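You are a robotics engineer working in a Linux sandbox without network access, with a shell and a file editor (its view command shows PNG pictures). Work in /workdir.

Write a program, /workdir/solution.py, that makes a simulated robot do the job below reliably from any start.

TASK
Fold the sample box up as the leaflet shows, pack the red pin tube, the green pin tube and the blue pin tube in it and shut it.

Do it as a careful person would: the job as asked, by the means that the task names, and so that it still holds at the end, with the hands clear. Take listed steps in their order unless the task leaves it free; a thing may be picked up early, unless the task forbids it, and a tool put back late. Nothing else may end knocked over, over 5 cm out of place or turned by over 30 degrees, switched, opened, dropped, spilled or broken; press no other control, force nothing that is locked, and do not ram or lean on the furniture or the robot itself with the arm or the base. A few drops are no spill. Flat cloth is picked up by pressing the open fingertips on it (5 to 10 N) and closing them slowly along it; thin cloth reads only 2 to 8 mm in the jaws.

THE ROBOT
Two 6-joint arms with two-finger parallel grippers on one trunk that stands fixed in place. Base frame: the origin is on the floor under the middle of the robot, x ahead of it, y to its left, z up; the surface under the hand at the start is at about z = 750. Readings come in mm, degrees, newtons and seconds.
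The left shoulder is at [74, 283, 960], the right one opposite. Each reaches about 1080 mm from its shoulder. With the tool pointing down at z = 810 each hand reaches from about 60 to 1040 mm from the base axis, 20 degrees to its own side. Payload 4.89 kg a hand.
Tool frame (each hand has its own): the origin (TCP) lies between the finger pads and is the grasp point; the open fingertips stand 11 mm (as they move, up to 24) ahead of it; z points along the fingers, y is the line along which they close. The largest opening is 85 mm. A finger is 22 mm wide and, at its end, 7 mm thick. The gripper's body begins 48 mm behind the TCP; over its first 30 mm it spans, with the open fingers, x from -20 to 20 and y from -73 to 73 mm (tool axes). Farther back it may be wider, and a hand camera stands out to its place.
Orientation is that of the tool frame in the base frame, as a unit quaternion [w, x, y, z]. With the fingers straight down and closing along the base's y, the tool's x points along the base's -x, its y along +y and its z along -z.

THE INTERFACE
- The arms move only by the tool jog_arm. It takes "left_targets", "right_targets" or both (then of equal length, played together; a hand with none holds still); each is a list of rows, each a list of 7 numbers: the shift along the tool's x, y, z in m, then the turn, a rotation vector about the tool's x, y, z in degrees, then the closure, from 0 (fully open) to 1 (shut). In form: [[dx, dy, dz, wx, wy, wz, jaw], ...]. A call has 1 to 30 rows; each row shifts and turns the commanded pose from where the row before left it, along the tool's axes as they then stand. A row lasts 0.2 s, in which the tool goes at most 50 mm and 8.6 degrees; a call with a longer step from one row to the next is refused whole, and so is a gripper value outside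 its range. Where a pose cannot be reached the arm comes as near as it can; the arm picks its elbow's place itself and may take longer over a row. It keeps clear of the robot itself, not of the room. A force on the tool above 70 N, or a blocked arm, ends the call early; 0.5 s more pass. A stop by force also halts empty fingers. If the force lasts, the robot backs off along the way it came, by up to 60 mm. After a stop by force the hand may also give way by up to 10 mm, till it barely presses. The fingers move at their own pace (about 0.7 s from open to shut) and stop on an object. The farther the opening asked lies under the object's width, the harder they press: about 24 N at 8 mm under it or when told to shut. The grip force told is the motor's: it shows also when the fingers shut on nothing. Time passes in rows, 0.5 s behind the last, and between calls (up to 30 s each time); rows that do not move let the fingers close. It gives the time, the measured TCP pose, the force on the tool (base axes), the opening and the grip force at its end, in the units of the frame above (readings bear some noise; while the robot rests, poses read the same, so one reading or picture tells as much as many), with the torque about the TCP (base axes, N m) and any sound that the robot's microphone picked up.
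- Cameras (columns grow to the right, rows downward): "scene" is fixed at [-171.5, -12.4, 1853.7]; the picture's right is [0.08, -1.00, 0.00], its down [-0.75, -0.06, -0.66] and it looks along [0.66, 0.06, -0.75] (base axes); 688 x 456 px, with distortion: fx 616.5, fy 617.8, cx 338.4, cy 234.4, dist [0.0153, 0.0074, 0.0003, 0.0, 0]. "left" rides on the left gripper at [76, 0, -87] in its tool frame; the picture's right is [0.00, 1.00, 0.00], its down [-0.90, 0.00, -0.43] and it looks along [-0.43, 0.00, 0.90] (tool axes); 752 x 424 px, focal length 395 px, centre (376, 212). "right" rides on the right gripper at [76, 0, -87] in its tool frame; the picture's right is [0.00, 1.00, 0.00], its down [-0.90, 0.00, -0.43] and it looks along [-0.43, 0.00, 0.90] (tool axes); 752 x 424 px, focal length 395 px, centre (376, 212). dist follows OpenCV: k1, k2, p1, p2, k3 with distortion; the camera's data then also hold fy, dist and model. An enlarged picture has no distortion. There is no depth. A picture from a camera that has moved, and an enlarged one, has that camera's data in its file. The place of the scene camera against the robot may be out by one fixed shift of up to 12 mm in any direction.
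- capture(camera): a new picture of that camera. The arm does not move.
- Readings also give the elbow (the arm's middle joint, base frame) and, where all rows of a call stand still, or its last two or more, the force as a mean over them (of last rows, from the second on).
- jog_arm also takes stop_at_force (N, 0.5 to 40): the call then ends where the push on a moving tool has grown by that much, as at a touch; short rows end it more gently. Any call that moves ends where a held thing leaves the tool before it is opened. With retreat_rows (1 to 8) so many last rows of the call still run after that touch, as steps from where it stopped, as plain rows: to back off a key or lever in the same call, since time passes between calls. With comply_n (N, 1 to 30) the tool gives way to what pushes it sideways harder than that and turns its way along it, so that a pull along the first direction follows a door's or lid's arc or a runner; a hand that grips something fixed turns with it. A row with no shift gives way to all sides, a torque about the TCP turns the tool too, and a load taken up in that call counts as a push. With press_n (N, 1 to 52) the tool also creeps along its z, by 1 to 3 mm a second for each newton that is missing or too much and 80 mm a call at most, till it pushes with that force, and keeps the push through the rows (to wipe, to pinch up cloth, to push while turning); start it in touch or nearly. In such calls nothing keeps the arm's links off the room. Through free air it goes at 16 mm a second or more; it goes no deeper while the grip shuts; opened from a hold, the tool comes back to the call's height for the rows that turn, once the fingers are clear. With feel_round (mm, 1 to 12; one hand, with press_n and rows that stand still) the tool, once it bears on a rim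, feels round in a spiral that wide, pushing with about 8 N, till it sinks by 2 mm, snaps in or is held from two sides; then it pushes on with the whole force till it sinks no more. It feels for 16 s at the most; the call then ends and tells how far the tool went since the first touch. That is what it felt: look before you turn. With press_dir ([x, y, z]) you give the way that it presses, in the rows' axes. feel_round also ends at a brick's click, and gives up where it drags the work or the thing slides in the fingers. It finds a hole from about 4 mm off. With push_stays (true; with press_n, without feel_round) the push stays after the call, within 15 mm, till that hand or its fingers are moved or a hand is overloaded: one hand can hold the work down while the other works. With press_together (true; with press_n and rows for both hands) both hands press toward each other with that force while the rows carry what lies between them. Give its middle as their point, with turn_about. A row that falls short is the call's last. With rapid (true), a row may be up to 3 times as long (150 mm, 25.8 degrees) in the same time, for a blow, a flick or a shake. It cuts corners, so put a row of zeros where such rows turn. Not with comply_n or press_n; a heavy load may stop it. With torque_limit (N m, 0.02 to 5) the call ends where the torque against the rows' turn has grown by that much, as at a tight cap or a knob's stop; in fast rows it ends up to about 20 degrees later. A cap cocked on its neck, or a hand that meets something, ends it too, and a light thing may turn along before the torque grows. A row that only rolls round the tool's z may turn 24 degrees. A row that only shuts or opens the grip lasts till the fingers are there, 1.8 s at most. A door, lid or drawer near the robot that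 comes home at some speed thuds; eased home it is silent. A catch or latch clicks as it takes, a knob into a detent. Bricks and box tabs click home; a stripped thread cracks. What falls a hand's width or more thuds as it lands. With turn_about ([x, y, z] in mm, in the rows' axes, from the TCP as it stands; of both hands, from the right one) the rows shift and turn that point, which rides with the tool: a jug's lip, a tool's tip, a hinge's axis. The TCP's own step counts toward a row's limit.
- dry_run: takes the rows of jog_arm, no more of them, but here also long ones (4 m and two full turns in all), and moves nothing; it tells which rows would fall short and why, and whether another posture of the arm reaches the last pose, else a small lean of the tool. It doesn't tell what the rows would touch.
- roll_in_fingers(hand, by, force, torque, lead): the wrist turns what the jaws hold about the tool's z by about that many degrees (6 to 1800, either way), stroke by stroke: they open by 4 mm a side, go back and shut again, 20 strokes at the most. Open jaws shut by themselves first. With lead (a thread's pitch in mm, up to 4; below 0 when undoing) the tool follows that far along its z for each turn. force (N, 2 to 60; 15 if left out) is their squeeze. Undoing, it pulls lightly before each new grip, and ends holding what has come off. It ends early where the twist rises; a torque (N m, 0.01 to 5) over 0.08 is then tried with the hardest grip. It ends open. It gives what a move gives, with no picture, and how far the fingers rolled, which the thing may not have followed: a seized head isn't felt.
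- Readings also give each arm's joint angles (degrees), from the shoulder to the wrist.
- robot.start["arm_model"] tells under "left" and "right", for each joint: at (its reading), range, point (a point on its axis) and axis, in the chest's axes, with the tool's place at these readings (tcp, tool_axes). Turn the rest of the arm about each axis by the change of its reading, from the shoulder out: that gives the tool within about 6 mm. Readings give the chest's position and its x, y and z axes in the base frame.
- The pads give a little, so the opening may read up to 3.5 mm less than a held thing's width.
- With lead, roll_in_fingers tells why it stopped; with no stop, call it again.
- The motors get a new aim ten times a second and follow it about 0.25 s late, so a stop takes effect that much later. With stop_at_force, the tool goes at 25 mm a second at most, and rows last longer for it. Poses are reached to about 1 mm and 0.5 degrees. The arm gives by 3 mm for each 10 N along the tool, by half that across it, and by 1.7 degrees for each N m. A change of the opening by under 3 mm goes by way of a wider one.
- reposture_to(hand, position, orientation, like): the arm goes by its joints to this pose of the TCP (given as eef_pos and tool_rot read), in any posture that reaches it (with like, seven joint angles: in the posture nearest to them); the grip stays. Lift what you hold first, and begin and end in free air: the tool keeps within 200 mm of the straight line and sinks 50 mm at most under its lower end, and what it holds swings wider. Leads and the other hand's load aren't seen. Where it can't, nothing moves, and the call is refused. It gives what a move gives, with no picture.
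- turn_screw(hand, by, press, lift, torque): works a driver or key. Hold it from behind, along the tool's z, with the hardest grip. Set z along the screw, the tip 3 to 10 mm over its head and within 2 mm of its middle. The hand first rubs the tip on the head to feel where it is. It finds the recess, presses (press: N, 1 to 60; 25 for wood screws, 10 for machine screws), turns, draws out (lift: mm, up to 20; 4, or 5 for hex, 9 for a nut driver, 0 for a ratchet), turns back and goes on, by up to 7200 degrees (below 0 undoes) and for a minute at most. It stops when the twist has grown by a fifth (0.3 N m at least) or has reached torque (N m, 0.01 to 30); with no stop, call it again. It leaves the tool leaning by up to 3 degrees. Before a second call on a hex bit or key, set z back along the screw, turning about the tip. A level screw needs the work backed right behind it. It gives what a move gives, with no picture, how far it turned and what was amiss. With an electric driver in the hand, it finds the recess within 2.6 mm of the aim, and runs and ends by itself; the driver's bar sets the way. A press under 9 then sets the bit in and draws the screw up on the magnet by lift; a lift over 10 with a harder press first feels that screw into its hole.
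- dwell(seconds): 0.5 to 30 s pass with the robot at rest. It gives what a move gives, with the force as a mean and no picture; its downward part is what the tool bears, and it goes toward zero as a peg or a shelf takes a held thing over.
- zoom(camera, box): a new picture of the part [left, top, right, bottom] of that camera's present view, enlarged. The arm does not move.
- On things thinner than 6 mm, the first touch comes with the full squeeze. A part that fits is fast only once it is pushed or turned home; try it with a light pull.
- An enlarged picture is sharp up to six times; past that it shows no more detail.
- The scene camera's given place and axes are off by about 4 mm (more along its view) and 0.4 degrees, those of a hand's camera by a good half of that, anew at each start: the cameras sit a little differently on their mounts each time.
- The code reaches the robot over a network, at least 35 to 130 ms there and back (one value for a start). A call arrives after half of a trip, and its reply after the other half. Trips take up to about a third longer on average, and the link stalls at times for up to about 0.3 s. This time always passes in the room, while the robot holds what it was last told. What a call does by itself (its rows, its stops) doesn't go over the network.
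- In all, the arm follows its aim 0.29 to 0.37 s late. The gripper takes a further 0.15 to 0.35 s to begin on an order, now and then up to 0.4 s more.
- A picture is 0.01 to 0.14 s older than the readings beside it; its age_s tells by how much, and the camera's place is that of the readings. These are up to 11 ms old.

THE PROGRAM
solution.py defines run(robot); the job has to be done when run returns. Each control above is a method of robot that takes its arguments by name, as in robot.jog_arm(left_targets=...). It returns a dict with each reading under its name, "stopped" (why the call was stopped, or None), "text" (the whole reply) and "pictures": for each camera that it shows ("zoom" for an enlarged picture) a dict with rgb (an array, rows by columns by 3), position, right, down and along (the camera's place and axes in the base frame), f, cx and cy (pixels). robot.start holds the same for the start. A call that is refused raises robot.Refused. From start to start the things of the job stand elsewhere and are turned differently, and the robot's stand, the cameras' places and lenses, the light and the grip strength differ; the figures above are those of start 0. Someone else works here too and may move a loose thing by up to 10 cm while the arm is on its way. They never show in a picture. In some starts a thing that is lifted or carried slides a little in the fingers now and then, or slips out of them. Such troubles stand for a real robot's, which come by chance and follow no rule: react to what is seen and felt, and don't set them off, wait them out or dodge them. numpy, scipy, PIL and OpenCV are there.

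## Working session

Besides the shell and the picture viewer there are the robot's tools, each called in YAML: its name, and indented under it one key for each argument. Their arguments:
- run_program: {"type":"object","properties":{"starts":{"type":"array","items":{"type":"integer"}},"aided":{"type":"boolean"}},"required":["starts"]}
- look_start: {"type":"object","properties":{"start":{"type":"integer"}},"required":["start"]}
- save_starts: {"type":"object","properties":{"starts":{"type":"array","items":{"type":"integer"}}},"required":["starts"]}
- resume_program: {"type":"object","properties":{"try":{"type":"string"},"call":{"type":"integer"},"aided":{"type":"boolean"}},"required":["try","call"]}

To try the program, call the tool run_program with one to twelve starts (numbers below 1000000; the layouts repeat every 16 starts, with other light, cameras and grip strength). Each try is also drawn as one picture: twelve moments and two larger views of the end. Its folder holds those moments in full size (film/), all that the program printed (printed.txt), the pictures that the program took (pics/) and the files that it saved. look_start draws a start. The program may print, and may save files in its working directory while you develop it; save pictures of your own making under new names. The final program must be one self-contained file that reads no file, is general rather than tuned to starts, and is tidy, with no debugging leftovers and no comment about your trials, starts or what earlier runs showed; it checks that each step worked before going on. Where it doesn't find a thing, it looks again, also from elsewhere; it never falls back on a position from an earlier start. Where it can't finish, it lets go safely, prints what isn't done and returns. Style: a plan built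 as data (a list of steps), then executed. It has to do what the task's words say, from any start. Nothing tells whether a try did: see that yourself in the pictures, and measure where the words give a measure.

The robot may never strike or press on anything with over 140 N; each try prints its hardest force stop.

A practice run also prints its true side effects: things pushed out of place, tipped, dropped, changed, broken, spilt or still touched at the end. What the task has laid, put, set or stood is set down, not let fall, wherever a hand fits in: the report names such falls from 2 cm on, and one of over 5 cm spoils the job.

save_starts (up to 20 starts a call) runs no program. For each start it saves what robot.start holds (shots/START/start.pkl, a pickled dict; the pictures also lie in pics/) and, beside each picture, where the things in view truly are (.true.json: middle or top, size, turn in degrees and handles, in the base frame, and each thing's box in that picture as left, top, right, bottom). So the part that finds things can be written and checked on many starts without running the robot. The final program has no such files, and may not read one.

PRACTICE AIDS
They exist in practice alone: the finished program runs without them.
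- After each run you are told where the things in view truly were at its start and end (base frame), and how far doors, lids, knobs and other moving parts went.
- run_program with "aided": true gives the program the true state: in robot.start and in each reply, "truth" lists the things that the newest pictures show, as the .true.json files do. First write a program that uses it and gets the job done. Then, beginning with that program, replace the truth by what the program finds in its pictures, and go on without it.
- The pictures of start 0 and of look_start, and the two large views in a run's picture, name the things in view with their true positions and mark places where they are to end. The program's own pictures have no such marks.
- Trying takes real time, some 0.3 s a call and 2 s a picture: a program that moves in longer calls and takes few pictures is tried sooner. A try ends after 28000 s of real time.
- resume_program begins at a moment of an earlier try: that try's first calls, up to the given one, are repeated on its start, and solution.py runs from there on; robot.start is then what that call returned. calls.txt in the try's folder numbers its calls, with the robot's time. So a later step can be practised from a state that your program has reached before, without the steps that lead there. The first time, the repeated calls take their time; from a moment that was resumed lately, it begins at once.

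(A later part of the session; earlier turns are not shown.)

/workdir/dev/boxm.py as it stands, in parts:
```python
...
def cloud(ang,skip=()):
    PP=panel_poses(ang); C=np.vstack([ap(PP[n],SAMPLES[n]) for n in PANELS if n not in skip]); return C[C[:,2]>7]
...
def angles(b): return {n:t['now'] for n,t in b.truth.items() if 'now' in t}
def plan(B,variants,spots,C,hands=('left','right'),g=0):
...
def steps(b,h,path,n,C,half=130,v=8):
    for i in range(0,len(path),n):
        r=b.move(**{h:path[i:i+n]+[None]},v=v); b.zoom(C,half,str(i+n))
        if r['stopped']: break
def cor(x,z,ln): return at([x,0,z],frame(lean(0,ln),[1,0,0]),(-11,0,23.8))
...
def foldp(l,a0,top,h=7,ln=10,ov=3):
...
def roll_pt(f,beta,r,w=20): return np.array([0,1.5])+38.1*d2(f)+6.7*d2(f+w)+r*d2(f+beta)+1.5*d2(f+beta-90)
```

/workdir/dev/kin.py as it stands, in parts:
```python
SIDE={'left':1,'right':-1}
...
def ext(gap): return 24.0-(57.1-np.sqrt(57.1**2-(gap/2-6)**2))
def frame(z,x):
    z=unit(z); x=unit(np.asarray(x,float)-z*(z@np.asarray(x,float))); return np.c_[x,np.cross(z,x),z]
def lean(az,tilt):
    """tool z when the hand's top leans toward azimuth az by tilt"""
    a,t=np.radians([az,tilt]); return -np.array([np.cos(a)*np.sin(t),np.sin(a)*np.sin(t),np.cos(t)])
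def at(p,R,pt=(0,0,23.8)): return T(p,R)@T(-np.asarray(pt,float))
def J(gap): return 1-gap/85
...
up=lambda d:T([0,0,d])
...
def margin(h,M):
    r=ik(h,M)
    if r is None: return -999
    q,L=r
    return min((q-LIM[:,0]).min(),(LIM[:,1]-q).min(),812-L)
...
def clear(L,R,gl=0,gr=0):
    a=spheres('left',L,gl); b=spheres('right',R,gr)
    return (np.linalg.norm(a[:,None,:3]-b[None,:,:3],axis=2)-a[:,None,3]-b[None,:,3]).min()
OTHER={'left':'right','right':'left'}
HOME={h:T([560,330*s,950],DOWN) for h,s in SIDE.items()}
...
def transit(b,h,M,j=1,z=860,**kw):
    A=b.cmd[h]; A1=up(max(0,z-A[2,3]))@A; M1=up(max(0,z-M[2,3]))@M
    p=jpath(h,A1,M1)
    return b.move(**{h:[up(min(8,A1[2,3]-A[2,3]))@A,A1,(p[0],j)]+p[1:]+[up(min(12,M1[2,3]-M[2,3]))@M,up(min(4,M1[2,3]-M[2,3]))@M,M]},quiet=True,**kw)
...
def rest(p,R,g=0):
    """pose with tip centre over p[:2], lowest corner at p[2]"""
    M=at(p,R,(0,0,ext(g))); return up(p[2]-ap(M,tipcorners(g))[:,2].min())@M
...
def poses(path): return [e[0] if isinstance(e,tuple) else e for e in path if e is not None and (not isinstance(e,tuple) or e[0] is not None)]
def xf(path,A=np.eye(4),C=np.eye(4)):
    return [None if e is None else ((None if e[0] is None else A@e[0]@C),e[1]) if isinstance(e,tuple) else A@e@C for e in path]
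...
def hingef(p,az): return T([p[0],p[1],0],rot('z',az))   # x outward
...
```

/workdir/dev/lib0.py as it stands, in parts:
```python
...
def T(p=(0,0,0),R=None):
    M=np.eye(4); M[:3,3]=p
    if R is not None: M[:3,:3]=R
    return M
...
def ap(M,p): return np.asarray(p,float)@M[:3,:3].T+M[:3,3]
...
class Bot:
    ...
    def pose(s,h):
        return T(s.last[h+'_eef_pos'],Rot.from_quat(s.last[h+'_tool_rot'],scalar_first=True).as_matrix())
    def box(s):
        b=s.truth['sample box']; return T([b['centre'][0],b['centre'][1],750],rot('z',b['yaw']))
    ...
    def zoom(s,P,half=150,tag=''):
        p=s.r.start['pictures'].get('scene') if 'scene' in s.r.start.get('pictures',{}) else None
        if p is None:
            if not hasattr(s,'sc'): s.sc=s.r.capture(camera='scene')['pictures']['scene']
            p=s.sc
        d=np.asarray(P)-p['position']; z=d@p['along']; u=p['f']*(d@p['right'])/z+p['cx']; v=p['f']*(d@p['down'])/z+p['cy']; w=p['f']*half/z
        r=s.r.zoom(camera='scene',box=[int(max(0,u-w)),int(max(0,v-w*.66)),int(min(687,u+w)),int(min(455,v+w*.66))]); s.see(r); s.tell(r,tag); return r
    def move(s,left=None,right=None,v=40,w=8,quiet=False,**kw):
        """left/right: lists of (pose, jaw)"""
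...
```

resume_program:
  try: "015_start9"
  call: 112
  aided: true

```text
start 9: the program ran to its end; ended at 413 s after 49 calls; force stops 1, the hardest at 78 N; side effects: none; picture: runs/019_start9/film.png
truly, at the start (base frame, mm): sample box middle [759.0, 125.0, 751.0], turned -41.0 degrees; red pin tube middle [641.0, -198.0, 760.0], turned 42.0 degrees; sample box inside top [760.0, 126.0, 753.0], turned -41.0 degrees; green pin tube middle [420.0, 26.0, 760.0], turned -129.0 degrees; blue pin tube middle [544.0, -150.0, 760.0], turned -153.0 degrees; sample box left front ear middle [622.0, 141.0, 751.0], turned to 0.0 degrees (shut 90.0, open 0.0); sample box left side middle [671.0, 200.0, 751.0], turned to 0.0 degrees (shut 90.0, open 0.0); sample box left back ear middle [720.0, 257.0, 751.0], turned to 0.0 degrees (shut 90.0, open 0.0); sample box wall top middle [696.0, 50.0, 751.0], turned to -0.0 degrees (shut 90.0, open 0.0); sample box inner wall middle [681.0, 33.0, 751.0], turned to 0.0 degrees (shut 90.0, open 0.0); sample box front wall middle [710.0, 67.0, 751.0], turned to -0.0 degrees (shut 90.0, open 0.0); sample box left lid wing middle [776.0, 306.0, 751.0], turned to 0.0 degrees (shut 90.0, open 0.0); sample box back wall middle [809.0, 182.0, 751.0], turned to -0.0 degrees (shut 90.0, open 0.0); sample box lid middle [854.0, 236.0, 751.0], turned to -0.0 degrees (shut 90.0, open 0.0); sample box right front ear middle [797.0, -9.0, 751.0], turned to 0.0 degrees (shut 90.0, open 0.0); sample box right side middle [847.0, 50.0, 751.0], turned to 0.0 degrees (shut 90.0, open 0.0)
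truly, at the end (base frame, mm): sample box middle [726.0, 102.0, 751.0], turned -38.0 degrees; red pin tube middle [641.0, -198.0, 760.0], turned 42.0 degrees; sample box inside top [727.0, 103.0, 753.0], turned -38.0 degrees; green pin tube middle [420.0, 26.0, 760.0], turned -129.0 degrees; blue pin tube middle [544.0, -150.0, 760.0], turned -153.0 degrees; sample box left side middle [647.0, 163.0, 770.0], turned to 80.5 degrees (shut 90.0, open 0.0); sample box left back ear middle [698.0, 192.0, 774.0], turned to 88.1 degrees (shut 90.0, open 0.0); sample box left lid wing middle [735.0, 284.0, 752.0], turned to 0.1 degrees (shut 90.0, open 0.0); sample box left front ear middle [630.0, 104.0, 774.0], turned to 79.9 degrees (shut 90.0, open 0.0); sample box back wall middle [772.0, 161.0, 752.0], turned to 0.3 degrees (shut 90.0, open 0.0); sample box lid middle [816.0, 216.0, 752.0], turned to -0.1 degrees (shut 90.0, open 0.0); sample box inner wall middle [667.0, 28.0, 795.0], turned to 47.9 degrees (shut 90.0, open 0.0); sample box front wall middle [680.0, 44.0, 762.0], turned to 32.1 degrees (shut 90.0, open 0.0); sample box lid flap middle [857.0, 268.0, 752.0], turned to 0.0 degrees (shut 90.0, open 0.0); sample box wall top middle [669.0, 30.0, 774.0], turned to 9.8 degrees (shut 90.0, open 0.0); sample box right back ear middle [821.0, 95.0, 774.0], turned to 86.7 degrees (shut 90.0, open 0.0)
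truly, parts that move: sample box left front ear turns from 90 (shut) to 0 (open) degrees: 0 at the start, 0 to 83.3 on the way, 79.9 at the end; sample box left side turns from 90 (shut) to 0 (open) degrees: 0 at the start, 0 to 92.4 on the way, 80.5 at the end; sample box left back ear turns from 90 (shut) to 0 (open) degrees: 0 at the start, 0 to 88.3 on the way, 88.1 at the end; sample box wall top turns from 90 (shut) to 0 (open) degrees: -0 at the start, -0 to 22.4 on the way, 9.8 at the end; sample box inner wall turns from 90 (shut) to 0 (open) degrees: 0 at the start, 0 to 89.7 on the way, 47.9 at the end; sample box front wall turns from 90 (shut) to 0 (open) degrees: -0 at the start, -0 to 64.1 on the way, 32.1 at the end; sample box left lid wing turns from 90 (shut) to 0 (open) degrees: 0 at the start, 0 to 0.1 on the way, 0.1 at the end; sample box back wall turns from 90 (shut) to 0 (open) degrees: -0 at the start, -0 to 0.5 on the way, 0.3 at the end
```

```bash
cd /workdir && dev/s zoom [-1]
```

```text
 | IW 19, LBE 88, LFE 80, LS 78, RBE 87, RFE 78, RS 71, WT 4 | [([716.0, 90.0, 751.0], -40.0, 0)]
 | IW 19, LBE 88, LFE 80, LS 78, RBE 87, RFE 78, RS 71, WT 4 | [([716.0, 90.0, 751.0], -40.0, 0)]
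plan left (0, 0, (40, 0, 3), 0, 15, 39, 60, 46)
  t=323.6 right pos [749.8  60.1 775.9] err [-1.54 -0.25  8.75] 0.6deg F [-5.7, -2.0, 19.8] gap 0.0 25.8 
  t=329.6 left pos [631.  157.6 780.5] err [ -4.5    0.05 -15.49] 0.3deg F [-3.7, 3.6, 0.9] gap 0.2 22.4 
5 | IW 19, LBE 88, LFE 80, LS 92, RBE 87, RFE 78, RS 71, WT 4 | [([716.0, 90.0, 751.0], -40.0, 0)]
  t=331.8 left pos [611.4 174.2 780.6] err [ -3.42  -0.7  -15.39] 0.3deg F [0.4, 0.5, 0.3] gap 0.2 25.6 
10 | IW 19, LBE 88, LFE 80, LS 83, RBE 87, RFE 78, RS 71, WT 4 | [([716.0, 90.0, 751.0], -40.0, 0)]
 | IW 19, LBE 88, LFE 80, LS 83, RBE 87, RFE 78, RS 71, WT 4 | [([716.0, 90.0, 751.0], -40.0, 0)]
plan right (0, 0, (-40, 0, 3), 120, 15, 63, 36, 50)
  t=345.8 left pos [685.3 119.9 775.5] err [-1.12 -1.85  8.35] 1.1deg F [-9.3, -2.5, 52.2] gap 0.2 21.7 
  t=359.0 right pos [797.3  19.8 795.1] err [ 0.8  -2.65 -0.89] 0.5deg F [10.1, -5.2, -0.1] gap 0.0 21.8 
5 | IW 19, LBE 88, LFE 80, LS 83, RBE 87, RFE 78, RS 92, WT 4 | [([716.0, 90.0, 751.0], -40.0, 0)]
  t=361.2 right pos [815.4   3.8 794.5] err [-1.78 -1.3  -1.49] 0.3deg F [-0.5, 0.4, 0.3] gap 0.0 26.0 
10 | IW 19, LBE 88, LFE 80, LS 83, RBE 87, RFE 78, RS 80, WT 4 | [([716.0, 90.0, 751.0], -40.0, 0)]
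 | IW 19, LBE 88, LFE 80, LS 83, RBE 87, RFE 78, RS 80, WT 4 | [([716.0, 90.0, 751.0], -40.0, 0)]
plan right (0, 0, (-50, 15, 3), 60, 40, 47, 55, 29)
  t=383.5 left pos [699.4 138.6 773.3] err [-2.25 -0.24 15.01] 1.2deg F [-1.7, -0.2, 6.8] gap 0.2 25.9 stopped in row 6 (left hand): the force on the tool passed its limit at 78 
  t=391.0 right pos [645.6   9.3 804.8] err [-3.2  -0.61  2.6 ] 0.5deg F [-1.4, -2.9, 0.6] gap 0.0 22.1 
13 | FW 12, IW 46, LBE 88, LFE 80, LS 83, RBE 87, RFE 78, RS 79, WT 19 | [([725.0, 102.0, 751.0], -39.0, 0)]
  t=393.2 right pos [656.2  22.1 832.4] err [-2.87 -0.06  0.91] 0.7deg F [-1.8, -2.8, -0.2] gap 0.0 22.1 
5 | FW 38, IW 38, LBE 88, LFE 80, LS 83, RBE 87, RFE 78, RS 79, WT 16 | [([726.0, 102.0, 751.0], -38.0, 0)]
  t=395.3 right pos [681.4  53.7 833. ] err [-2.63  1.8   3.13] 0.6deg F [-2.3, -2.0, 5.0] gap 0.0 21.3 
10 | FW 64, IW 57, LBE 88, LFE 83, LS 81, RBE 87, RFE 82, RS 78, WT 22 | [([726.0, 102.0, 751.0], -38.0, 0)]
  t=396.5 right pos [683.6  55.9 827. ] err [-2.51  1.53  2.86] 0.6deg F [-2.4, 0.9, 4.6] gap 0.0 23.0 
1 | FW 61, IW 74, LBE 88, LFE 82, LS 81, RBE 87, RFE 81, RS 77, WT 22 | [([726.0, 102.0, 751.0], -38.0, 0)]
  t=397.8 right pos [686.   59.1 823.9] err [-2.68  1.66  3.09] 0.5deg F [0.0, -1.8, 3.3] gap 0.0 22.0 
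2 | FW 60, IW 83, LBE 88, LFE 82, LS 81, RBE 87, RFE 80, RS 77, WT 22 | [([726.0, 102.0, 751.0], -38.0, 0)]
  t=399.0 right pos [687.6  60.9 822.4] err [-2.16  2.17  5.95] 0.8deg F [-0.7, -0.9, 8.3] gap 0.0 22.0 
3 | FW 61, IW 88, LBE 88, LFE 82, LS 81, RBE 87, RFE 81, RS 77, WT 22 | [([726.0, 102.0, 751.0], -38.0, 0)]
  t=400.3 right pos [687.9  61.2 821.2] err [-1.36  3.07  9.68] 1.1deg F [-1.6, 0.7, 15.6] gap 0.0 22.0 
4 | FW 61, IW 90, LBE 88, LFE 82, LS 80, RBE 87, RFE 82, RS 78, WT 21 | [([726.0, 102.0, 751.0], -38.0, 0)]
  t=403.3 right pos [648.3  13.1 862.5] err [-4.08 -1.08 -1.5 ] 0.7deg F [-0.2, 0.6, 0.7] gap 0.0 25.7 
 | FW 32, IW 48, LBE 88, LFE 80, LS 80, RBE 87, RFE 78, RS 79, WT 10 | [([726.0, 102.0, 751.0], -38.0, 0)]
 | FW 32, IW 48, LBE 88, LFE 80, LS 80, RBE 87, WT 10 | [([726.0, 102.0, 751.0], -38.0, 0)]
/workdir/runs/019_start9
161 412.6 s zoom
```

```bash
cd /workdir && cat >> dev/boxm.py <<'EOF'
def sync(b,h):
    b.move(**{h:[None,None]},quiet=True); P=b.pose(h); C=b.cmd[h].copy(); e=P[:3,3]-C[:3,3]
    if np.linalg.norm(e)>1.5: print('  sync',h,e)
    if np.linalg.norm(e)>0.7:
        b.cmd[h]=T(e)@C; b.move(**{h:[C]},quiet=True)
def hold(b,h,M,d=14):
    transit(b,h,up(25)@M); sync(b,h); b.move(**{h:[up(4)@M,up(0)@M,up(-d/2)@M,up(-d)@M,None]},v=10)
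def do(b,variants,spots,extra={},d=16,hands=('left','right'),g=0):
    b.zoom(ap(b.box(),[0,0,30]),200); B=b.box()
    h,path,H=plan(B,variants,spots,np.vstack([cloud(angles(b)),cloud({**angles(b),**extra})]),hands,g)
    o=OTHER[h]
    for k in SIDE: transit(b,k,HOME[k]); sync(b,k)
    hold(b,o,H,d); transit(b,h,poses(path)[0],J(g)); sync(b,h); return h,path
def fa(x,z,ln,g,t=0):
    """leading finger's tip corner (t mm out from its pad face) at hinge-frame (x,z)"""
    return (at([x,0,z],frame(lean(0,ln),[0,1,0]),(0,-(g/2+t),ext(g))),J(g))
def roll2():
    P=[fa(*(roll_pt(40,50,31)+[10,0]),25,36,6)]+[fa(*roll_pt(f,np.interp(f,[45,85],[55,80]),31),25,36,6) for f in np.linspace(45,80,6)]
    P+=[fa(*roll_pt(85,be,25),ln,g) for be,ln,g in ((80,25,36),(90,23,34),(100,20,32),(110,16,30),(120,12,28),(130,8,26),(140,4,24))]
    P+=[fa(-15,20,0,20),fa(-14,14,0,18)]
    return P
EOF
python3 - <<'EOF'
exec(open('/workdir/dev/lib0.py').read()+open('/workdir/dev/kin.py').read()+open('/workdir/dev/boxm.py').read())
M,j=fa(0,0,0,20); print(M)
EOF
cat > dev/e9.py <<'EOF'
def main(robot):
    b=Bot(robot); b.zoom([712,88,780],200); B=b.box(); C=ap(b.box(),[0,-40,30])
    for sx in (-1,1):
        P=[cor(25,22,-1),cor(12,22,-1),cor(0,22,-1),cor(-1,22,-1),None,cor(12,22,-1),cor(25,22,-1)]
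        h,p=do(b,[xf(P,hingef((96.5*sx,0),90-90*sx))],[(-40*sx,0,3),(-40*sx,-25,3)],d=10)
        steps(b,h,p,10,C,200,v=5)
    P=xf(foldp(37.5,20,105,ov=3),T([43,0,0])); n=len(P)
    P+=[cor(*(roll_pt(f,np.interp(f,[10,40],[95,75]),28.6)),10) for f in np.linspace(15,85,10)]
    h,p=do(b,[xf(P,hingef((x,-56.6),-90)) for x in (0,20,-20)],[(x,y,3) for x in (-50,0) for y in (15,35)],extra={'front wall':90,'wall top':45,'inner wall':45},d=16)
    steps(b,h,p[:n],n,C,200); steps(b,h,p[n:],5,C,200)
    b.move(**{h:p[-2:-9:-1]+[up(40)@p[-9]]}); b.zoom(C,200)
    P=roll2()
    h,p=do(b,[xf(P,hingef((x,-56.6),-90)) for x in (0,)],[(x,y,3) for x in (-50,0) for y in (15,35)],extra={'front wall':90,'wall top':45,'inner wall':45},d=16,g=36)
    steps(b,h,p[:7],7,C,200); steps(b,h,p[7:],2,C,200)
    M=b.box()@hingef((0,-56.6),-90)@fa(-8,14,0,9)[0]; M[:3,:3]=b.cmd[h][:3,:3]
    b.move(**{h:[(M,J(9)),(M,1),None,None,None]}); b.zoom(C,200)
    for d in (4,8):
        b.move(**{h:[up(-d)@M,None]}); b.zoom(C,200)
    transit(b,OTHER[h],HOME[OTHER[h]])
    b.zoom(C,130)
EOF
dev/mk e9
```

```text
[[ 0.    1.    0.   10.  ]
 [ 1.    0.    0.    0.  ]
 [ 0.    0.   -1.   23.86]
 [ 0.    0.    0.    1.  ]]
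```

resume_program:
  try: "015_start9"
  call: 112
  aided: true

```text
start 9: the program ran to its end; ended at 483 s after 93 calls; force stops 0; side effects: sample box front is still touched; sample box inner is still touched; picture: runs/020_start9/film.png
truly, at the start (base frame, mm): sample box middle [759.0, 125.0, 751.0], turned -41.0 degrees; red pin tube middle [641.0, -198.0, 760.0], turned 42.0 degrees; sample box inside top [760.0, 126.0, 753.0], turned -41.0 degrees; green pin tube middle [420.0, 26.0, 760.0], turned -129.0 degrees; blue pin tube middle [544.0, -150.0, 760.0], turned -153.0 degrees; sample box left front ear middle [622.0, 141.0, 751.0], turned to 0.0 degrees (shut 90.0, open 0.0); sample box left side middle [671.0, 200.0, 751.0], turned to 0.0 degrees (shut 90.0, open 0.0); sample box left back ear middle [720.0, 257.0, 751.0], turned to 0.0 degrees (shut 90.0, open 0.0); sample box wall top middle [696.0, 50.0, 751.0], turned to -0.0 degrees (shut 90.0, open 0.0); sample box inner wall middle [681.0, 33.0, 751.0], turned to 0.0 degrees (shut 90.0, open 0.0); sample box front wall middle [710.0, 67.0, 751.0], turned to -0.0 degrees (shut 90.0, open 0.0); sample box left lid wing middle [776.0, 306.0, 751.0], turned to 0.0 degrees (shut 90.0, open 0.0); sample box back wall middle [809.0, 182.0, 751.0], turned to -0.0 degrees (shut 90.0, open 0.0); sample box lid middle [854.0, 236.0, 751.0], turned to -0.0 degrees (shut 90.0, open 0.0); sample box right front ear middle [797.0, -9.0, 751.0], turned to 0.0 degrees (shut 90.0, open 0.0); sample box right side middle [847.0, 50.0, 751.0], turned to 0.0 degrees (shut 90.0, open 0.0)
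truly, at the end (base frame, mm): sample box middle [717.0, 90.0, 751.0], turned -40.0 degrees; red pin tube middle [641.0, -198.0, 760.0], turned 42.0 degrees; sample box inside top [718.0, 92.0, 753.0], turned -40.0 degrees; green pin tube middle [420.0, 26.0, 760.0], turned -129.0 degrees; blue pin tube middle [544.0, -150.0, 760.0], turned -153.0 degrees; sample box wall top middle [683.0, 50.0, 791.0], turned to 59.1 degrees (shut 90.0, open 0.0); sample box inner wall middle [684.0, 52.0, 774.0], turned to 120.2 degrees (shut 90.0, open 0.0); sample box front wall middle [680.0, 47.0, 771.0], turned to 90.7 degrees (shut 90.0, open 0.0); sample box right front ear middle [739.0, 2.0, 772.0], turned to 90.0 degrees (shut 90.0, open 0.0); sample box left front ear middle [626.0, 98.0, 772.0], turned to 90.0 degrees (shut 90.0, open 0.0); sample box right side middle [791.0, 27.0, 771.0], turned to 86.8 degrees (shut 90.0, open 0.0); sample box left side middle [643.0, 153.0, 771.0], turned to 86.8 degrees (shut 90.0, open 0.0); sample box right back ear middle [810.0, 83.0, 771.0], turned to 86.8 degrees (shut 90.0, open 0.0); sample box left back ear middle [694.0, 180.0, 771.0], turned to 88.2 degrees (shut 90.0, open 0.0); sample box back wall middle [766.0, 148.0, 752.0], turned to 0.3 degrees (shut 90.0, open 0.0); sample box lid middle [812.0, 202.0, 752.0], turned to -0.1 degrees (shut 90.0, open 0.0)
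truly, parts that move: sample box left front ear turns from 90 (shut) to 0 (open) degrees: 0 at the start, 0 to 90 on the way, 90 at the end; sample box left side turns from 90 (shut) to 0 (open) degrees: 0 at the start, 0 to 86.8 on the way, 86.8 at the end; sample box left back ear turns from 90 (shut) to 0 (open) degrees: 0 at the start, 0 to 88.3 on the way, 88.2 at the end; sample box wall top turns from 90 (shut) to 0 (open) degrees: -0 at the start, -0 to 59.1 on the way, 59.1 at the end; sample box inner wall turns from 90 (shut) to 0 (open) degrees: 0 at the start, 0 to 120.2 on the way, 120.2 at the end; sample box front wall turns from 90 (shut) to 0 (open) degrees: -0 at the start, -0 to 90.7 on the way, 90.7 at the end; sample box left lid wing turns from 90 (shut) to 0 (open) degrees: 0 at the start, 0 to 0.1 on the way, 0.1 at the end; sample box back wall turns from 90 (shut) to 0 (open) degrees: -0 at the start, -0 to 0.3 on the way, 0.3 at the end
```

```bash
cd /workdir && dev/s zoom [-1]
```

```text
 | IW 19, LBE 88, LFE 80, LS 78, RBE 87, RFE 78, RS 71, WT 4 | [([716.0, 90.0, 751.0], -40.0, 0)]
 | IW 19, LBE 88, LFE 80, LS 78, RBE 87, RFE 78, RS 71, WT 4 | [([716.0, 90.0, 751.0], -40.0, 0)]
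plan left (0, 0, (40, 0, 3), 0, 15, 39, 60, 46)
  sync left [ -3.4   1.2 -16.4]
  sync right [-1.8  0.3  0.8]
  sync right [-1.54 -0.45 -1.65]
  t=330.6 right pos [752.3  60.5 775.8] err [0.96 0.15 8.65] 0.3deg F [-5.6, -1.8, 17.0] gap 0.0 25.8 
  t=339.8 left pos [614.5 173.6 796.4] err [-0.32 -1.3   0.41] 0.2deg F [-0.7, -0.3, 0.6] gap 0.2 25.5 
10 | IW 19, LBE 88, LFE 80, LS 83, RBE 87, RFE 78, RS 71, WT 4 | [([716.0, 90.0, 751.0], -40.0, 0)]
 | IW 19, LBE 88, LFE 80, LS 83, RBE 87, RFE 78, RS 71, WT 4 | [([716.0, 90.0, 751.0], -40.0, 0)]
plan right (0, 0, (-40, 0, 3), 120, 15, 63, 36, 50)
  sync left [ 0.6 -2.1 -2. ]
  sync right [ 2.5 -0.6 -0.6]
  sync left [0.08 1.05 2.55]
  t=360.7 left pos [686.5 122.1 775.8] err [0.08 0.35 8.65] 0.6deg F [-7.4, -1.5, 20.0] gap 0.2 25.3 
  sync right [-1.38  0.3   1.21]
  t=376.2 right pos [815.2   4.6 795.6] err [-1.98 -0.5  -0.39] 0.5deg F [0.1, -0.7, -0.2] gap 0.0 25.7 
10 | IW 19, LBE 88, LFE 80, LS 83, RBE 87, RFE 78, RS 80, WT 4 | [([716.0, 90.0, 751.0], -40.0, 0)]
 | IW 19, LBE 88, LFE 80, LS 83, RBE 87, RFE 78, RS 80, WT 4 | [([716.0, 90.0, 751.0], -40.0, 0)]
plan right (0, 0, (0, 35, 3), 60, 27, 45, 64, 46)
  sync left [ 1.1 -1.1 -1. ]
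  sync right [ 2.7 -0.4 -1.4]
  t=404.5 left pos [748.6 120.6 774.3] err [-0.    0.11 13.97] 0.3deg F [-2.5, 1.2, 30.7] gap 0.2 25.7 
  sync right [-3.42  1.05  2.55]
  t=414.1 right pos [645.    5.8 801.9] err [-2.14 -2.14 -0.98] 0.6deg F [-5.2, -5.4, 2.6] gap 0.0 22.1 
13 | FW 10, IW 71, LBE 88, LFE 80, LS 83, RBE 87, RFE 78, RS 80, WT 23 | [([717.0, 90.0, 751.0], -40.0, 0)]
  t=416.4 right pos [659.4  21.2 831.7] err [-0.55 -2.   -0.17] 0.4deg F [-1.5, -2.4, 0.1] gap 0.0 22.1 
5 | FW 44, IW 56, LBE 88, LFE 80, LS 83, RBE 87, RFE 78, RS 80, WT 17 | [([717.0, 90.0, 751.0], -40.0, 0)]
  t=419.4 right pos [686.6  54.  829.8] err [ 0.68 -0.16  1.15] 0.3deg F [-2.3, -0.4, 2.6] gap 0.0 21.8 
10 | FW 83, IW 58, LBE 88, LFE 88, LS 80, RBE 87, RFE 88, RS 77, WT 17 | [([717.0, 90.0, 751.0], -40.0, 0)]
  t=422.8 right pos [650.8  11.9 858.8] err [ 1.39  1.26 -1.02] 0.3deg F [0.6, 0.0, 0.2] gap 0.0 25.9 
 | FW 40, IW 34, LBE 88, LFE 80, LS 80, RBE 87, RFE 78, RS 77, WT 9 | [([717.0, 90.0, 751.0], -40.0, 0)]
 | FW 40, IW 34, LBE 88, LFE 80, LS 80, RBE 87, RFE 78, RS 77, WT 9 | [([717.0, 90.0, 751.0], -40.0, 0)]
plan right (0, 0, (-50, 15, 3), 60, 40, 46, 58, 15)
  sync right [ 2.2 -2.1  2.1]
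  t=447.0 left pos [703.6 138.4 772.9] err [ 0.95 -0.44 14.61] 0.3deg F [-4.7, 2.6, 37.9] gap 0.2 25.7 
  sync right [-0.66  2.51 -5.25]
  t=463.1 right pos [673.9  38.3 822.2] err [-1.01 -1.53  2.57] 0.3deg F [0.0, -3.1, 2.3] gap 36.0 0.2 
7 | FW 82, IW 54, LBE 88, LFE 87, LS 79, RBE 87, RFE 87, RS 75, WT 15 | [([716.0, 90.0, 751.0], -40.0, 0)]
  t=465.3 right pos [679.2  45.  816.9] err [-0.51 -0.55  2.83] 0.2deg F [-0.4, -0.2, 3.8] gap 34.9 0.7 
2 | FW 87, IW 61, LBE 88, LFE 89, LS 79, RBE 87, RFE 89, RS 75, WT 17 | [([717.0, 90.0, 751.0], -40.0, 0)]
  t=467.4 right pos [681.6  47.8 812.9] err [-0.38 -0.46  3.75] 0.3deg F [1.2, -0.2, 5.0] gap 30.5 1.5 
4 | FW 85, IW 78, LBE 88, LFE 88, LS 79, RBE 87, RFE 88, RS 75, WT 21 | [([717.0, 90.0, 751.0], -40.0, 0)]
  t=468.9 right pos [683.9  50.5 812.8] err [0.97 1.1  8.45] 0.8deg F [3.0, 4.2, 12.4] gap 26.7 4.6 
6 | FW 85, IW 90, LBE 88, LFE 88, LS 79, RBE 87, RFE 88, RS 76, WT 16 | [([717.0, 90.0, 751.0], -40.0, 0)]
  t=471.2 right pos [686.   52.7 811. ] err [ 2.17  2.23 17.14] 1.0deg F [3.7, 6.9, 27.1] gap 22.8 9.5 
8 | FW 88, IW 104, LBE 88, LFE 89, LS 79, RBE 87, RFE 89, RS 78, WT 12 | [([717.0, 90.0, 751.0], -40.0, 0)]
  t=472.4 right pos [685.8  52.5 806.5] err [ 1.97  2.03 18.58] 1.4deg F [0.7, 4.3, 32.4] gap 20.2 10.6 
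10 | FW 89, IW 111, LBE 88, LFE 89, LS 80, RBE 87, RFE 89, RS 80, WT 18 | [([717.0, 90.0, 751.0], -40.0, 0)]
  t=474.3 right pos [685.3  52.1 804.6] err [ 2.43  2.78 16.62] 1.0deg F [3.8, 5.0, 26.7] gap 19.5 27.2 
 | FW 90, IW 115, LBE 88, LFE 89, LS 81, RBE 87, RFE 89, RS 81, WT 20 | [([717.0, 90.0, 751.0], -40.0, 0)]
  t=475.5 right pos [685.   51.5 803.1] err [ 2.13  2.18 19.12] 1.3deg F [4.0, 3.7, 31.7] gap 18.2 22.8 
 | FW 90, IW 118, LBE 88, LFE 89, LS 82, RBE 87, RFE 89, RS 82, WT 24 | [([717.0, 90.0, 751.0], -40.0, 0)]
  t=476.9 right pos [684.4  51.  800.4] err [ 1.53  1.68 20.42] 0.9deg F [-0.5, -2.1, 35.4] gap 16.6 17.7 
 | FW 90, IW 118, LBE 88, LFE 89, LS 84, RBE 87, RFE 89, RS 84, WT 33 | [([717.0, 90.0, 751.0], -40.0, 0)]
 | FW 91, IW 120, LBE 88, LFE 90, LS 87, RBE 87, RFE 90, RS 87, WT 59 | [([717.0, 90.0, 751.0], -40.0, 0)]
/workdir/runs/020_start9
205 483.2 s zoom
```

View /workdir/dev/v.png

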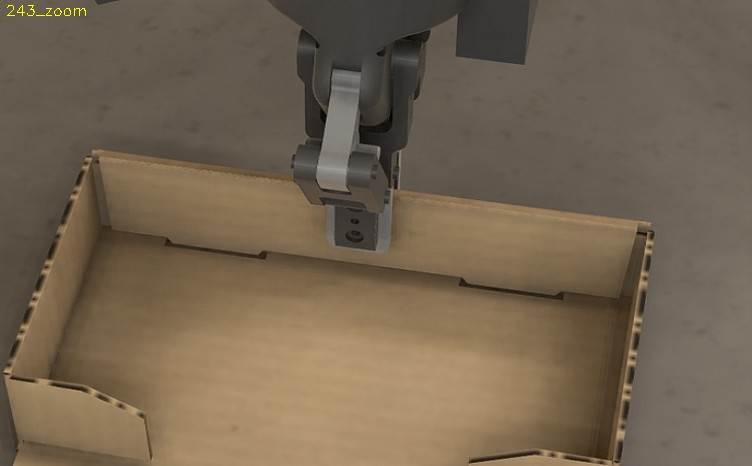

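```bash
cd /workdir && cat > dev/e10.py <<'EOF'
def main(robot):
    b=Bot(robot); b.zoom([712,88,780],200); B=b.box(); C=ap(b.box(),[0,-40,30]); h='right'; b.jaw[h]=1
    b.move(right=[None,None]); M=b.cmd[h]
    for d in (-2,8,16,10,4,-2):
        b.move(**{h:[up(d)@M,None]},v=4); b.zoom(C,130)
    b.move(right=[(None,J(25)),None,None]); b.zoom(C,130)
    b.move(right=[up(60)@M]); transit(b,h,HOME[h]); b.zoom(C,130)
EOF
dev/mk e10
```

```text
(no output)
```

resume_program:
  try: "020_start9"
  call: 205
  aided: true

```text
start 9: the program ran to its end; ended at 507 s after 21 calls; force stops 0; side effects: sample box front is still touched; sample box inner is still touched; picture: runs/021_start9/film.png
truly, at the start (base frame, mm): sample box middle [759.0, 125.0, 751.0], turned -41.0 degrees; red pin tube middle [641.0, -198.0, 760.0], turned 42.0 degrees; sample box inside top [760.0, 126.0, 753.0], turned -41.0 degrees; green pin tube middle [420.0, 26.0, 760.0], turned -129.0 degrees; blue pin tube middle [544.0, -150.0, 760.0], turned -153.0 degrees; sample box left front ear middle [622.0, 141.0, 751.0], turned to 0.0 degrees (shut 90.0, open 0.0); sample box left side middle [671.0, 200.0, 751.0], turned to 0.0 degrees (shut 90.0, open 0.0); sample box left back ear middle [720.0, 257.0, 751.0], turned to 0.0 degrees (shut 90.0, open 0.0); sample box wall top middle [696.0, 50.0, 751.0], turned to -0.0 degrees (shut 90.0, open 0.0); sample box inner wall middle [681.0, 33.0, 751.0], turned to 0.0 degrees (shut 90.0, open 0.0); sample box front wall middle [710.0, 67.0, 751.0], turned to -0.0 degrees (shut 90.0, open 0.0); sample box left lid wing middle [776.0, 306.0, 751.0], turned to 0.0 degrees (shut 90.0, open 0.0); sample box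 back wall middle [809.0, 182.0, 751.0], turned to -0.0 degrees (shut 90.0, open 0.0); sample box lid middle [854.0, 236.0, 751.0], turned to -0.0 degrees (shut 90.0, open 0.0); sample box right front ear middle [797.0, -9.0, 751.0], turned to 0.0 degrees (shut 90.0, open 0.0); sample box right side middle [847.0, 50.0, 751.0], turned to 0.0 degrees (shut 90.0, open 0.0)
truly, at the end (base frame, mm): sample box middle [560.0, -385.0, 885.0], turned -180.0 degrees; red pin tube middle [641.0, -198.0, 760.0], turned 42.0 degrees; sample box inside top [560.0, -387.0, 887.0], turned -180.0 degrees; green pin tube middle [420.0, 26.0, 760.0], turned -129.0 degrees; blue pin tube middle [544.0, -150.0, 760.0], turned -153.0 degrees; sample box wall top middle [560.0, -332.0, 924.0], turned to 57.4 degrees (shut 90.0, open 0.0); sample box inner wall middle [560.0, -335.0, 907.0], turned to 121.3 degrees (shut 90.0, open 0.0); sample box front wall middle [560.0, -329.0, 903.0], turned to 90.7 degrees (shut 90.0, open 0.0); sample box left front ear middle [634.0, -332.0, 903.0], turned to 90.0 degrees (shut 90.0, open 0.0); sample box right side middle [463.0, -385.0, 905.0], turned to 87.9 degrees (shut 90.0, open 0.0); sample box left side middle [657.0, -385.0, 904.0], turned to 87.9 degrees (shut 90.0, open 0.0); sample box right back ear middle [485.0, -440.0, 906.0], turned to 86.6 degrees (shut 90.0, open 0.0); sample box left back ear middle [636.0, -439.0, 905.0], turned to 88.0 degrees (shut 90.0, open 0.0); sample box back wall middle [560.0, -461.0, 886.0], turned to -2.0 degrees (shut 90.0, open 0.0); sample box lid middle [560.0, -532.0, 882.0], turned to -2.0 degrees (shut 90.0, open 0.0); sample box left lid wing middle [666.0, -534.0, 882.0], turned to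 1.0 degrees (shut 90.0, open 0.0)
truly, parts that move: sample box left front ear turns from 90 (shut) to 0 (open) degrees: 0 at the start, 0 to 90 on the way, 90 at the end; sample box left side turns from 90 (shut) to 0 (open) degrees: 0 at the start, 0 to 87.9 on the way, 87.9 at the end; sample box left back ear turns from 90 (shut) to 0 (open) degrees: 0 at the start, 0 to 88.3 on the way, 88 at the end; sample box wall top turns from 90 (shut) to 0 (open) degrees: -0 at the start, -0 to 59.6 on the way, 57.4 at the end; sample box inner wall turns from 90 (shut) to 0 (open) degrees: 0 at the start, 0 to 121.3 on the way, 121.3 at the end; sample box front wall turns from 90 (shut) to 0 (open) degrees: -0 at the start, -0 to 90.7 on the way, 90.7 at the end; sample box left lid wing turns from 90 (shut) to 0 (open) degrees: 0 at the start, 0 to 1 on the way, 1 at the end; sample box back wall turns from 90 (shut) to 0 (open) degrees: -0 at the start, -2 to 1.6 on the way, -2 at the end
```

```bash
cd /workdir && dev/s zoom [-1]
```

```text
 | FW 91, IW 120, LBE 88, LFE 90, LS 87, RBE 87, RFE 90, RS 87, WT 59 | [([717.0, 90.0, 751.0], -40.0, 0)]
  t=484.6 right pos [683.3  49.2 794.8] err [ 0.1  0.1 -0.1] 0.1deg F [-4.4, -5.2, 27.3] gap 9.1 31.0 
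  t=485.7 right pos [683.3  49.2 794.8] err [0.1 0.1 1.9] 0.2deg F [-5.0, -3.9, 29.4] gap 9.1 31.3 
 | FW 91, IW 120, LBE 88, LFE 90, LS 87, RBE 87, RFE 90, RS 87, WT 59 | [([717.0, 90.0, 751.0], -40.0, 0)]
  t=487.4 right pos [683.4  49.2 794.8] err [ 0.2  0.1 -8.1] 0.2deg F [-0.1, -0.9, 13.9] gap 9.1 31.6 
 | FW 91, IW 120, LBE 88, LFE 90, LS 87, RBE 87, RFE 90, RS 87, WT 60 | [([717.0, 90.0, 751.0], -40.0, 0)]
  t=489.8 right pos [682.6  48.4 796.6] err [ -0.6  -0.7 -14.3] 0.1deg F [-0.1, -0.3, 0.5] gap 9.1 31.4 
 | FW 91, IW 120, LBE 88, LFE 90, LS 87, RBE 87, RFE 90, RS 87, WT 59 | [([716.0, 89.0, 753.0], -40.0, 0)]
  t=491.2 right pos [682.1  49.  794.7] err [ -1.1  -0.1 -10.2] 0.2deg F [-1.0, -1.1, 6.0] gap 9.1 32.0 
 | FW 91, IW 120, LBE 88, LFE 90, LS 87, RBE 87, RFE 90, RS 87, WT 60 | [([716.0, 90.0, 751.0], -40.0, 0)]
  t=492.7 right pos [682.3  49.1 794.7] err [-0.9  0.  -4.2] 0.2deg F [-5.1, -3.1, 17.8] gap 9.1 31.3 
 | FW 91, IW 120, LBE 88, LFE 90, LS 87, RBE 87, RFE 90, RS 87, WT 60 | [([716.0, 90.0, 751.0], -40.0, 0)]
  t=494.1 right pos [682.2  49.  794.7] err [-1.  -0.1  1.8] 0.5deg F [-4.9, 0.7, 29.2] gap 9.1 31.2 
 | FW 91, IW 120, LBE 88, LFE 90, LS 87, RBE 87, RFE 90, RS 87, WT 60 | [([716.0, 90.0, 752.0], -40.0, 0)]
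  t=496.8 right pos [682.2  49.3 796.1] err [-1.   0.2  3.2] 0.6deg F [1.4, 0.3, 3.5] gap 25.1 0.6 
 | FW 86, IW 100, LBE 88, LFE 89, LS 87, RBE 87, RFE 89, RS 87, WT 46 | [([714.0, 88.0, 751.0], -40.0, 0)]
  t=498.1 right pos [683.9  46.9 840.6] err [  0.7  -2.2 -14.3] 0.5deg F [0.7, 0.2, -0.6] gap 25.7 2.3 
 | BW -2, FW 91, IW 121, LBE 88, LFE 90, LS 88, L -2, RBE 87, RFE 90, RS 88, WT 57 | [([560.0, -385.0, 885.0], -180.0, 1)]
/workdir/runs/021_start9
226 507.1 s zoom
```

View /workdir/dev/v.png

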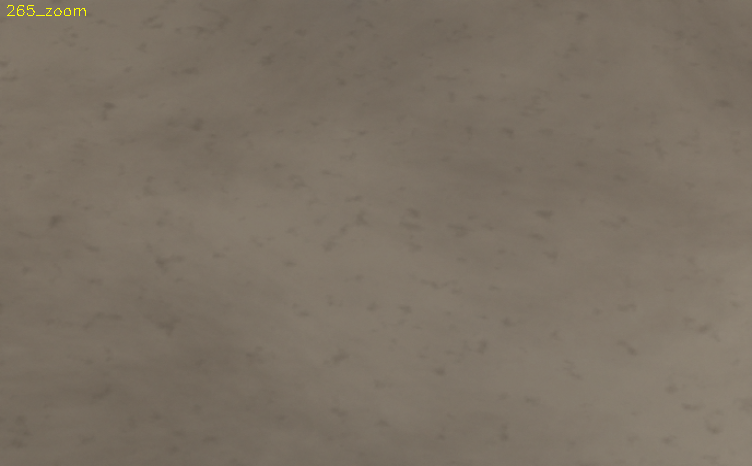

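```bash
cd /workdir && cat > dev/e10.py <<'EOF'
def main(robot):
    b=Bot(robot); b.zoom([712,88,780],200); B=b.box(); C=ap(b.box(),[0,-40,30]); h='right'; b.jaw[h]=1
    b.move(right=[None,None]); M=b.cmd[h]
    for d in (-4,-8,-11,-14,-17):
        b.move(**{h:[up(d)@M,None]},v=4); b.zoom(C,130)
    b.move(**{h:[up(8)@M,None]},v=4); b.zoom(C,130)
    b.move(right=[(None,J(60)),None,None,None]); b.zoom(C,130)
    b.move(right=[up(80)@M]); transit(b,h,HOME[h]); sync(b,h); b.zoom(C,130)
EOF
dev/mk e10
```

```text
(no output)
```

resume_program:
  try: "020_start9"
  call: 205
  aided: true

```text
start 9: the program ran to its end; ended at 509 s after 23 calls; force stops 0; side effects: none; picture: runs/022_start9/film.png
truly, at the start (base frame, mm): sample box middle [759.0, 125.0, 751.0], turned -41.0 degrees; red pin tube middle [641.0, -198.0, 760.0], turned 42.0 degrees; sample box inside top [760.0, 126.0, 753.0], turned -41.0 degrees; green pin tube middle [420.0, 26.0, 760.0], turned -129.0 degrees; blue pin tube middle [544.0, -150.0, 760.0], turned -153.0 degrees; sample box left front ear middle [622.0, 141.0, 751.0], turned to 0.0 degrees (shut 90.0, open 0.0); sample box left side middle [671.0, 200.0, 751.0], turned to 0.0 degrees (shut 90.0, open 0.0); sample box left back ear middle [720.0, 257.0, 751.0], turned to 0.0 degrees (shut 90.0, open 0.0); sample box wall top middle [696.0, 50.0, 751.0], turned to -0.0 degrees (shut 90.0, open 0.0); sample box inner wall middle [681.0, 33.0, 751.0], turned to 0.0 degrees (shut 90.0, open 0.0); sample box front wall middle [710.0, 67.0, 751.0], turned to -0.0 degrees (shut 90.0, open 0.0); sample box left lid wing middle [776.0, 306.0, 751.0], turned to 0.0 degrees (shut 90.0, open 0.0); sample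 box back wall middle [809.0, 182.0, 751.0], turned to -0.0 degrees (shut 90.0, open 0.0); sample box lid middle [854.0, 236.0, 751.0], turned to -0.0 degrees (shut 90.0, open 0.0); sample box right front ear middle [797.0, -9.0, 751.0], turned to 0.0 degrees (shut 90.0, open 0.0); sample box right side middle [847.0, 50.0, 751.0], turned to 0.0 degrees (shut 90.0, open 0.0)
truly, at the end (base frame, mm): sample box middle [714.0, 88.0, 752.0], turned -40.0 degrees; red pin tube middle [641.0, -198.0, 760.0], turned 42.0 degrees; sample box inside top [715.0, 89.0, 753.0], turned -40.0 degrees; green pin tube middle [420.0, 26.0, 760.0], turned -129.0 degrees; blue pin tube middle [544.0, -150.0, 760.0], turned -153.0 degrees; sample box left side middle [638.0, 152.0, 771.0], turned to 82.9 degrees (shut 90.0, open 0.0); sample box left back ear middle [689.0, 179.0, 773.0], turned to 88.2 degrees (shut 90.0, open 0.0); sample box left lid wing middle [729.0, 270.0, 752.0], turned to 0.1 degrees (shut 90.0, open 0.0); sample box left front ear middle [619.0, 94.0, 773.0], turned to 81.3 degrees (shut 90.0, open 0.0); sample box back wall middle [763.0, 146.0, 752.0], turned to -0.1 degrees (shut 90.0, open 0.0); sample box lid middle [808.0, 200.0, 752.0], turned to 0.0 degrees (shut 90.0, open 0.0); sample box inner wall middle [673.0, 40.0, 795.0], turned to 70.9 degrees (shut 90.0, open 0.0); sample box wall top middle [662.0, 27.0, 785.0], turned to 34.4 degrees (shut 90.0, open 0.0); sample box lid flap middle [851.0, 250.0, 752.0], turned to 0.0 degrees (shut 90.0, open 0.0); sample box front wall middle [670.0, 36.0, 767.0], turned to 52.1 degrees (shut 90.0, open 0.0); sample box right back ear middle [809.0, 79.0, 774.0], turned to 86.7 degrees (shut 90.0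, open 0.0)
truly, parts that move: sample box left front ear turns from 90 (shut) to 0 (open) degrees: 0 at the start, 0 to 90 on the way, 81.3 at the end; sample box left side turns from 90 (shut) to 0 (open) degrees: 0 at the start, 0 to 87.2 on the way, 82.9 at the end; sample box left back ear turns from 90 (shut) to 0 (open) degrees: 0 at the start, 0 to 88.2 on the way, 88.2 at the end; sample box wall top turns from 90 (shut) to 0 (open) degrees: -0 at the start, -0 to 61.5 on the way, 34.4 at the end; sample box inner wall turns from 90 (shut) to 0 (open) degrees: 0 at the start, 0 to 120.2 on the way, 70.9 at the end; sample box front wall turns from 90 (shut) to 0 (open) degrees: -0 at the start, -0 to 90.7 on the way, 52.1 at the end; sample box left lid wing turns from 90 (shut) to 0 (open) degrees: 0 at the start, 0 to 0.1 on the way, 0.1 at the end; sample box back wall turns from 90 (shut) to 0 (open) degrees: -0 at the start, -0.1 to 0.3 on the way, -0.1 at the end
```

```bash
cd /workdir && dev/s zoom [-1]
```

```text
 | FW 91, IW 120, LBE 88, LFE 90, LS 87, RBE 87, RFE 90, RS 87, WT 59 | [([717.0, 90.0, 751.0], -40.0, 0)]
  t=484.6 right pos [683.3  49.2 794.8] err [ 0.1  0.1 -0.1] 0.1deg F [-4.4, -5.2, 27.3] gap 9.1 31.0 
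  t=485.7 right pos [683.4  49.3 794.8] err [0.2 0.2 3.9] 0.1deg F [-7.9, -6.6, 34.5] gap 9.1 30.8 
 | FW 91, IW 120, LBE 88, LFE 90, LS 87, RBE 87, RFE 90, RS 87, WT 60 | [([717.0, 90.0, 751.0], -40.0, 0)]
  t=487.0 right pos [683.5  49.3 794.7] err [0.3 0.2 7.8] 0.2deg F [-8.5, -5.9, 43.3] gap 9.1 31.7 
 | FW 91, IW 119, LBE 88, LFE 90, LS 87, RBE 87, RFE 90, RS 87, WT 60 | [([717.0, 90.0, 751.0], -40.0, 0)]
  t=488.2 right pos [683.6  49.3 791.6] err [0.4 0.2 7.7] 0.3deg F [-9.0, -6.0, 43.9] gap 9.1 31.3 
 | FW 91, IW 119, LBE 88, LFE 90, LS 87, RBE 87, RFE 90, RS 87, WT 60 | [([717.0, 91.0, 751.0], -40.0, 0)]
  t=489.5 right pos [683.8  49.4 789.2] err [0.6 0.3 8.3] 0.3deg F [-7.1, -7.2, 43.5] gap 9.1 31.9 
 | FW 91, IW 118, LBE 88, LFE 90, LS 87, RBE 87, RFE 90, RS 87, WT 61 | [([717.0, 91.0, 751.0], -40.0, 0)]
  t=490.8 right pos [684.   49.7 786.6] err [0.8 0.6 8.7] 0.3deg F [-7.7, -7.2, 44.0] gap 9.1 31.5 
 | FW 91, IW 118, LBE 88, LFE 90, LS 87, RBE 87, RFE 90, RS 87, WT 62 | [([718.0, 91.0, 751.0], -40.0, 0)]
  t=494.1 right pos [681.5  48.6 789.4] err [ -1.7  -0.5 -13.5] 0.1deg F [0.2, -1.0, 0.3] gap 9.1 31.5 
 | FW 90, IW 118, LBE 88, LFE 90, LS 87, RBE 87, RFE 90, RS 87, WT 62 | [([715.0, 90.0, 754.0], -40.0, 0)]
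  t=496.4 right pos [681.6  48.7 789.4] err [ -1.6  -0.4 -13.5] 0.1deg F [-0.5, -0.2, -0.2] gap 60.3 0.1 
 | FW 54, IW 71, LBE 88, LFE 82, LS 83, RBE 87, RFE 79, RS 79, WT 34 | [([713.0, 88.0, 752.0], -40.0, 0)]
  t=497.6 right pos [683.9  46.7 861.5] err [  0.7  -2.4 -13.4] 0.1deg F [0.3, -0.3, -0.3] gap 60.3 0.1 
  sync right [ -0.3  -1.6 -17.2]
 | FW 52, IW 71, LBE 88, LFE 81, LS 83, RBE 87, RFE 79, WT 34 | [([714.0, 88.0, 752.0], -40.0, 0)]
/workdir/runs/022_start9
228 508.7 s zoom
```

View /workdir/dev/v.png

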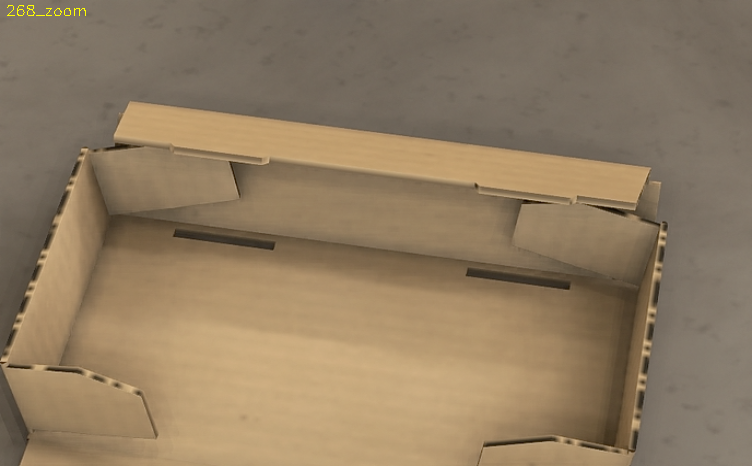

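```bash
cd /workdir && cat > dev/e10.py <<'EOF'
def main(robot):
    b=Bot(robot); b.zoom([712,88,780],200); B=b.box(); C=ap(b.box(),[0,-40,30]); h='right'; b.jaw[h]=1
    M=b.cmd[h]; b.move(right=[up(13)@M,None,(None,J(11.5)),None,None,None]); b.cmd[h]=b.pose(h); b.zoom(C,130)
    z=lean(170,32); c=[B@rest([-78,-53,46],frame(z,sg*np.cross(z,[0,0,1]))) for sg in (1,-1)]
    sc=[min(margin('left',P),clear(P,M,0,11)) for P in c]; print(sc); P=c[int(np.argmax(sc))]
    transit(b,'left',up(12)@P); sync(b,'left')
    for d in (-4,-8,-12,-16,-20,-24):
        b.move(left=[up(d)@P,None],v=4); b.zoom(C,130)
    b.move(left=[up(20)@P],v=8); b.zoom(C,130); transit(b,'left',HOME['left'])
    b.move(right=[(None,J(60)),None,None,None]); b.zoom(C,130)
    b.move(right=[up(80)@M]); transit(b,h,HOME[h]); sync(b,h); b.zoom(C,130)
EOF
dev/mk e10
```

```text
(no output)
```

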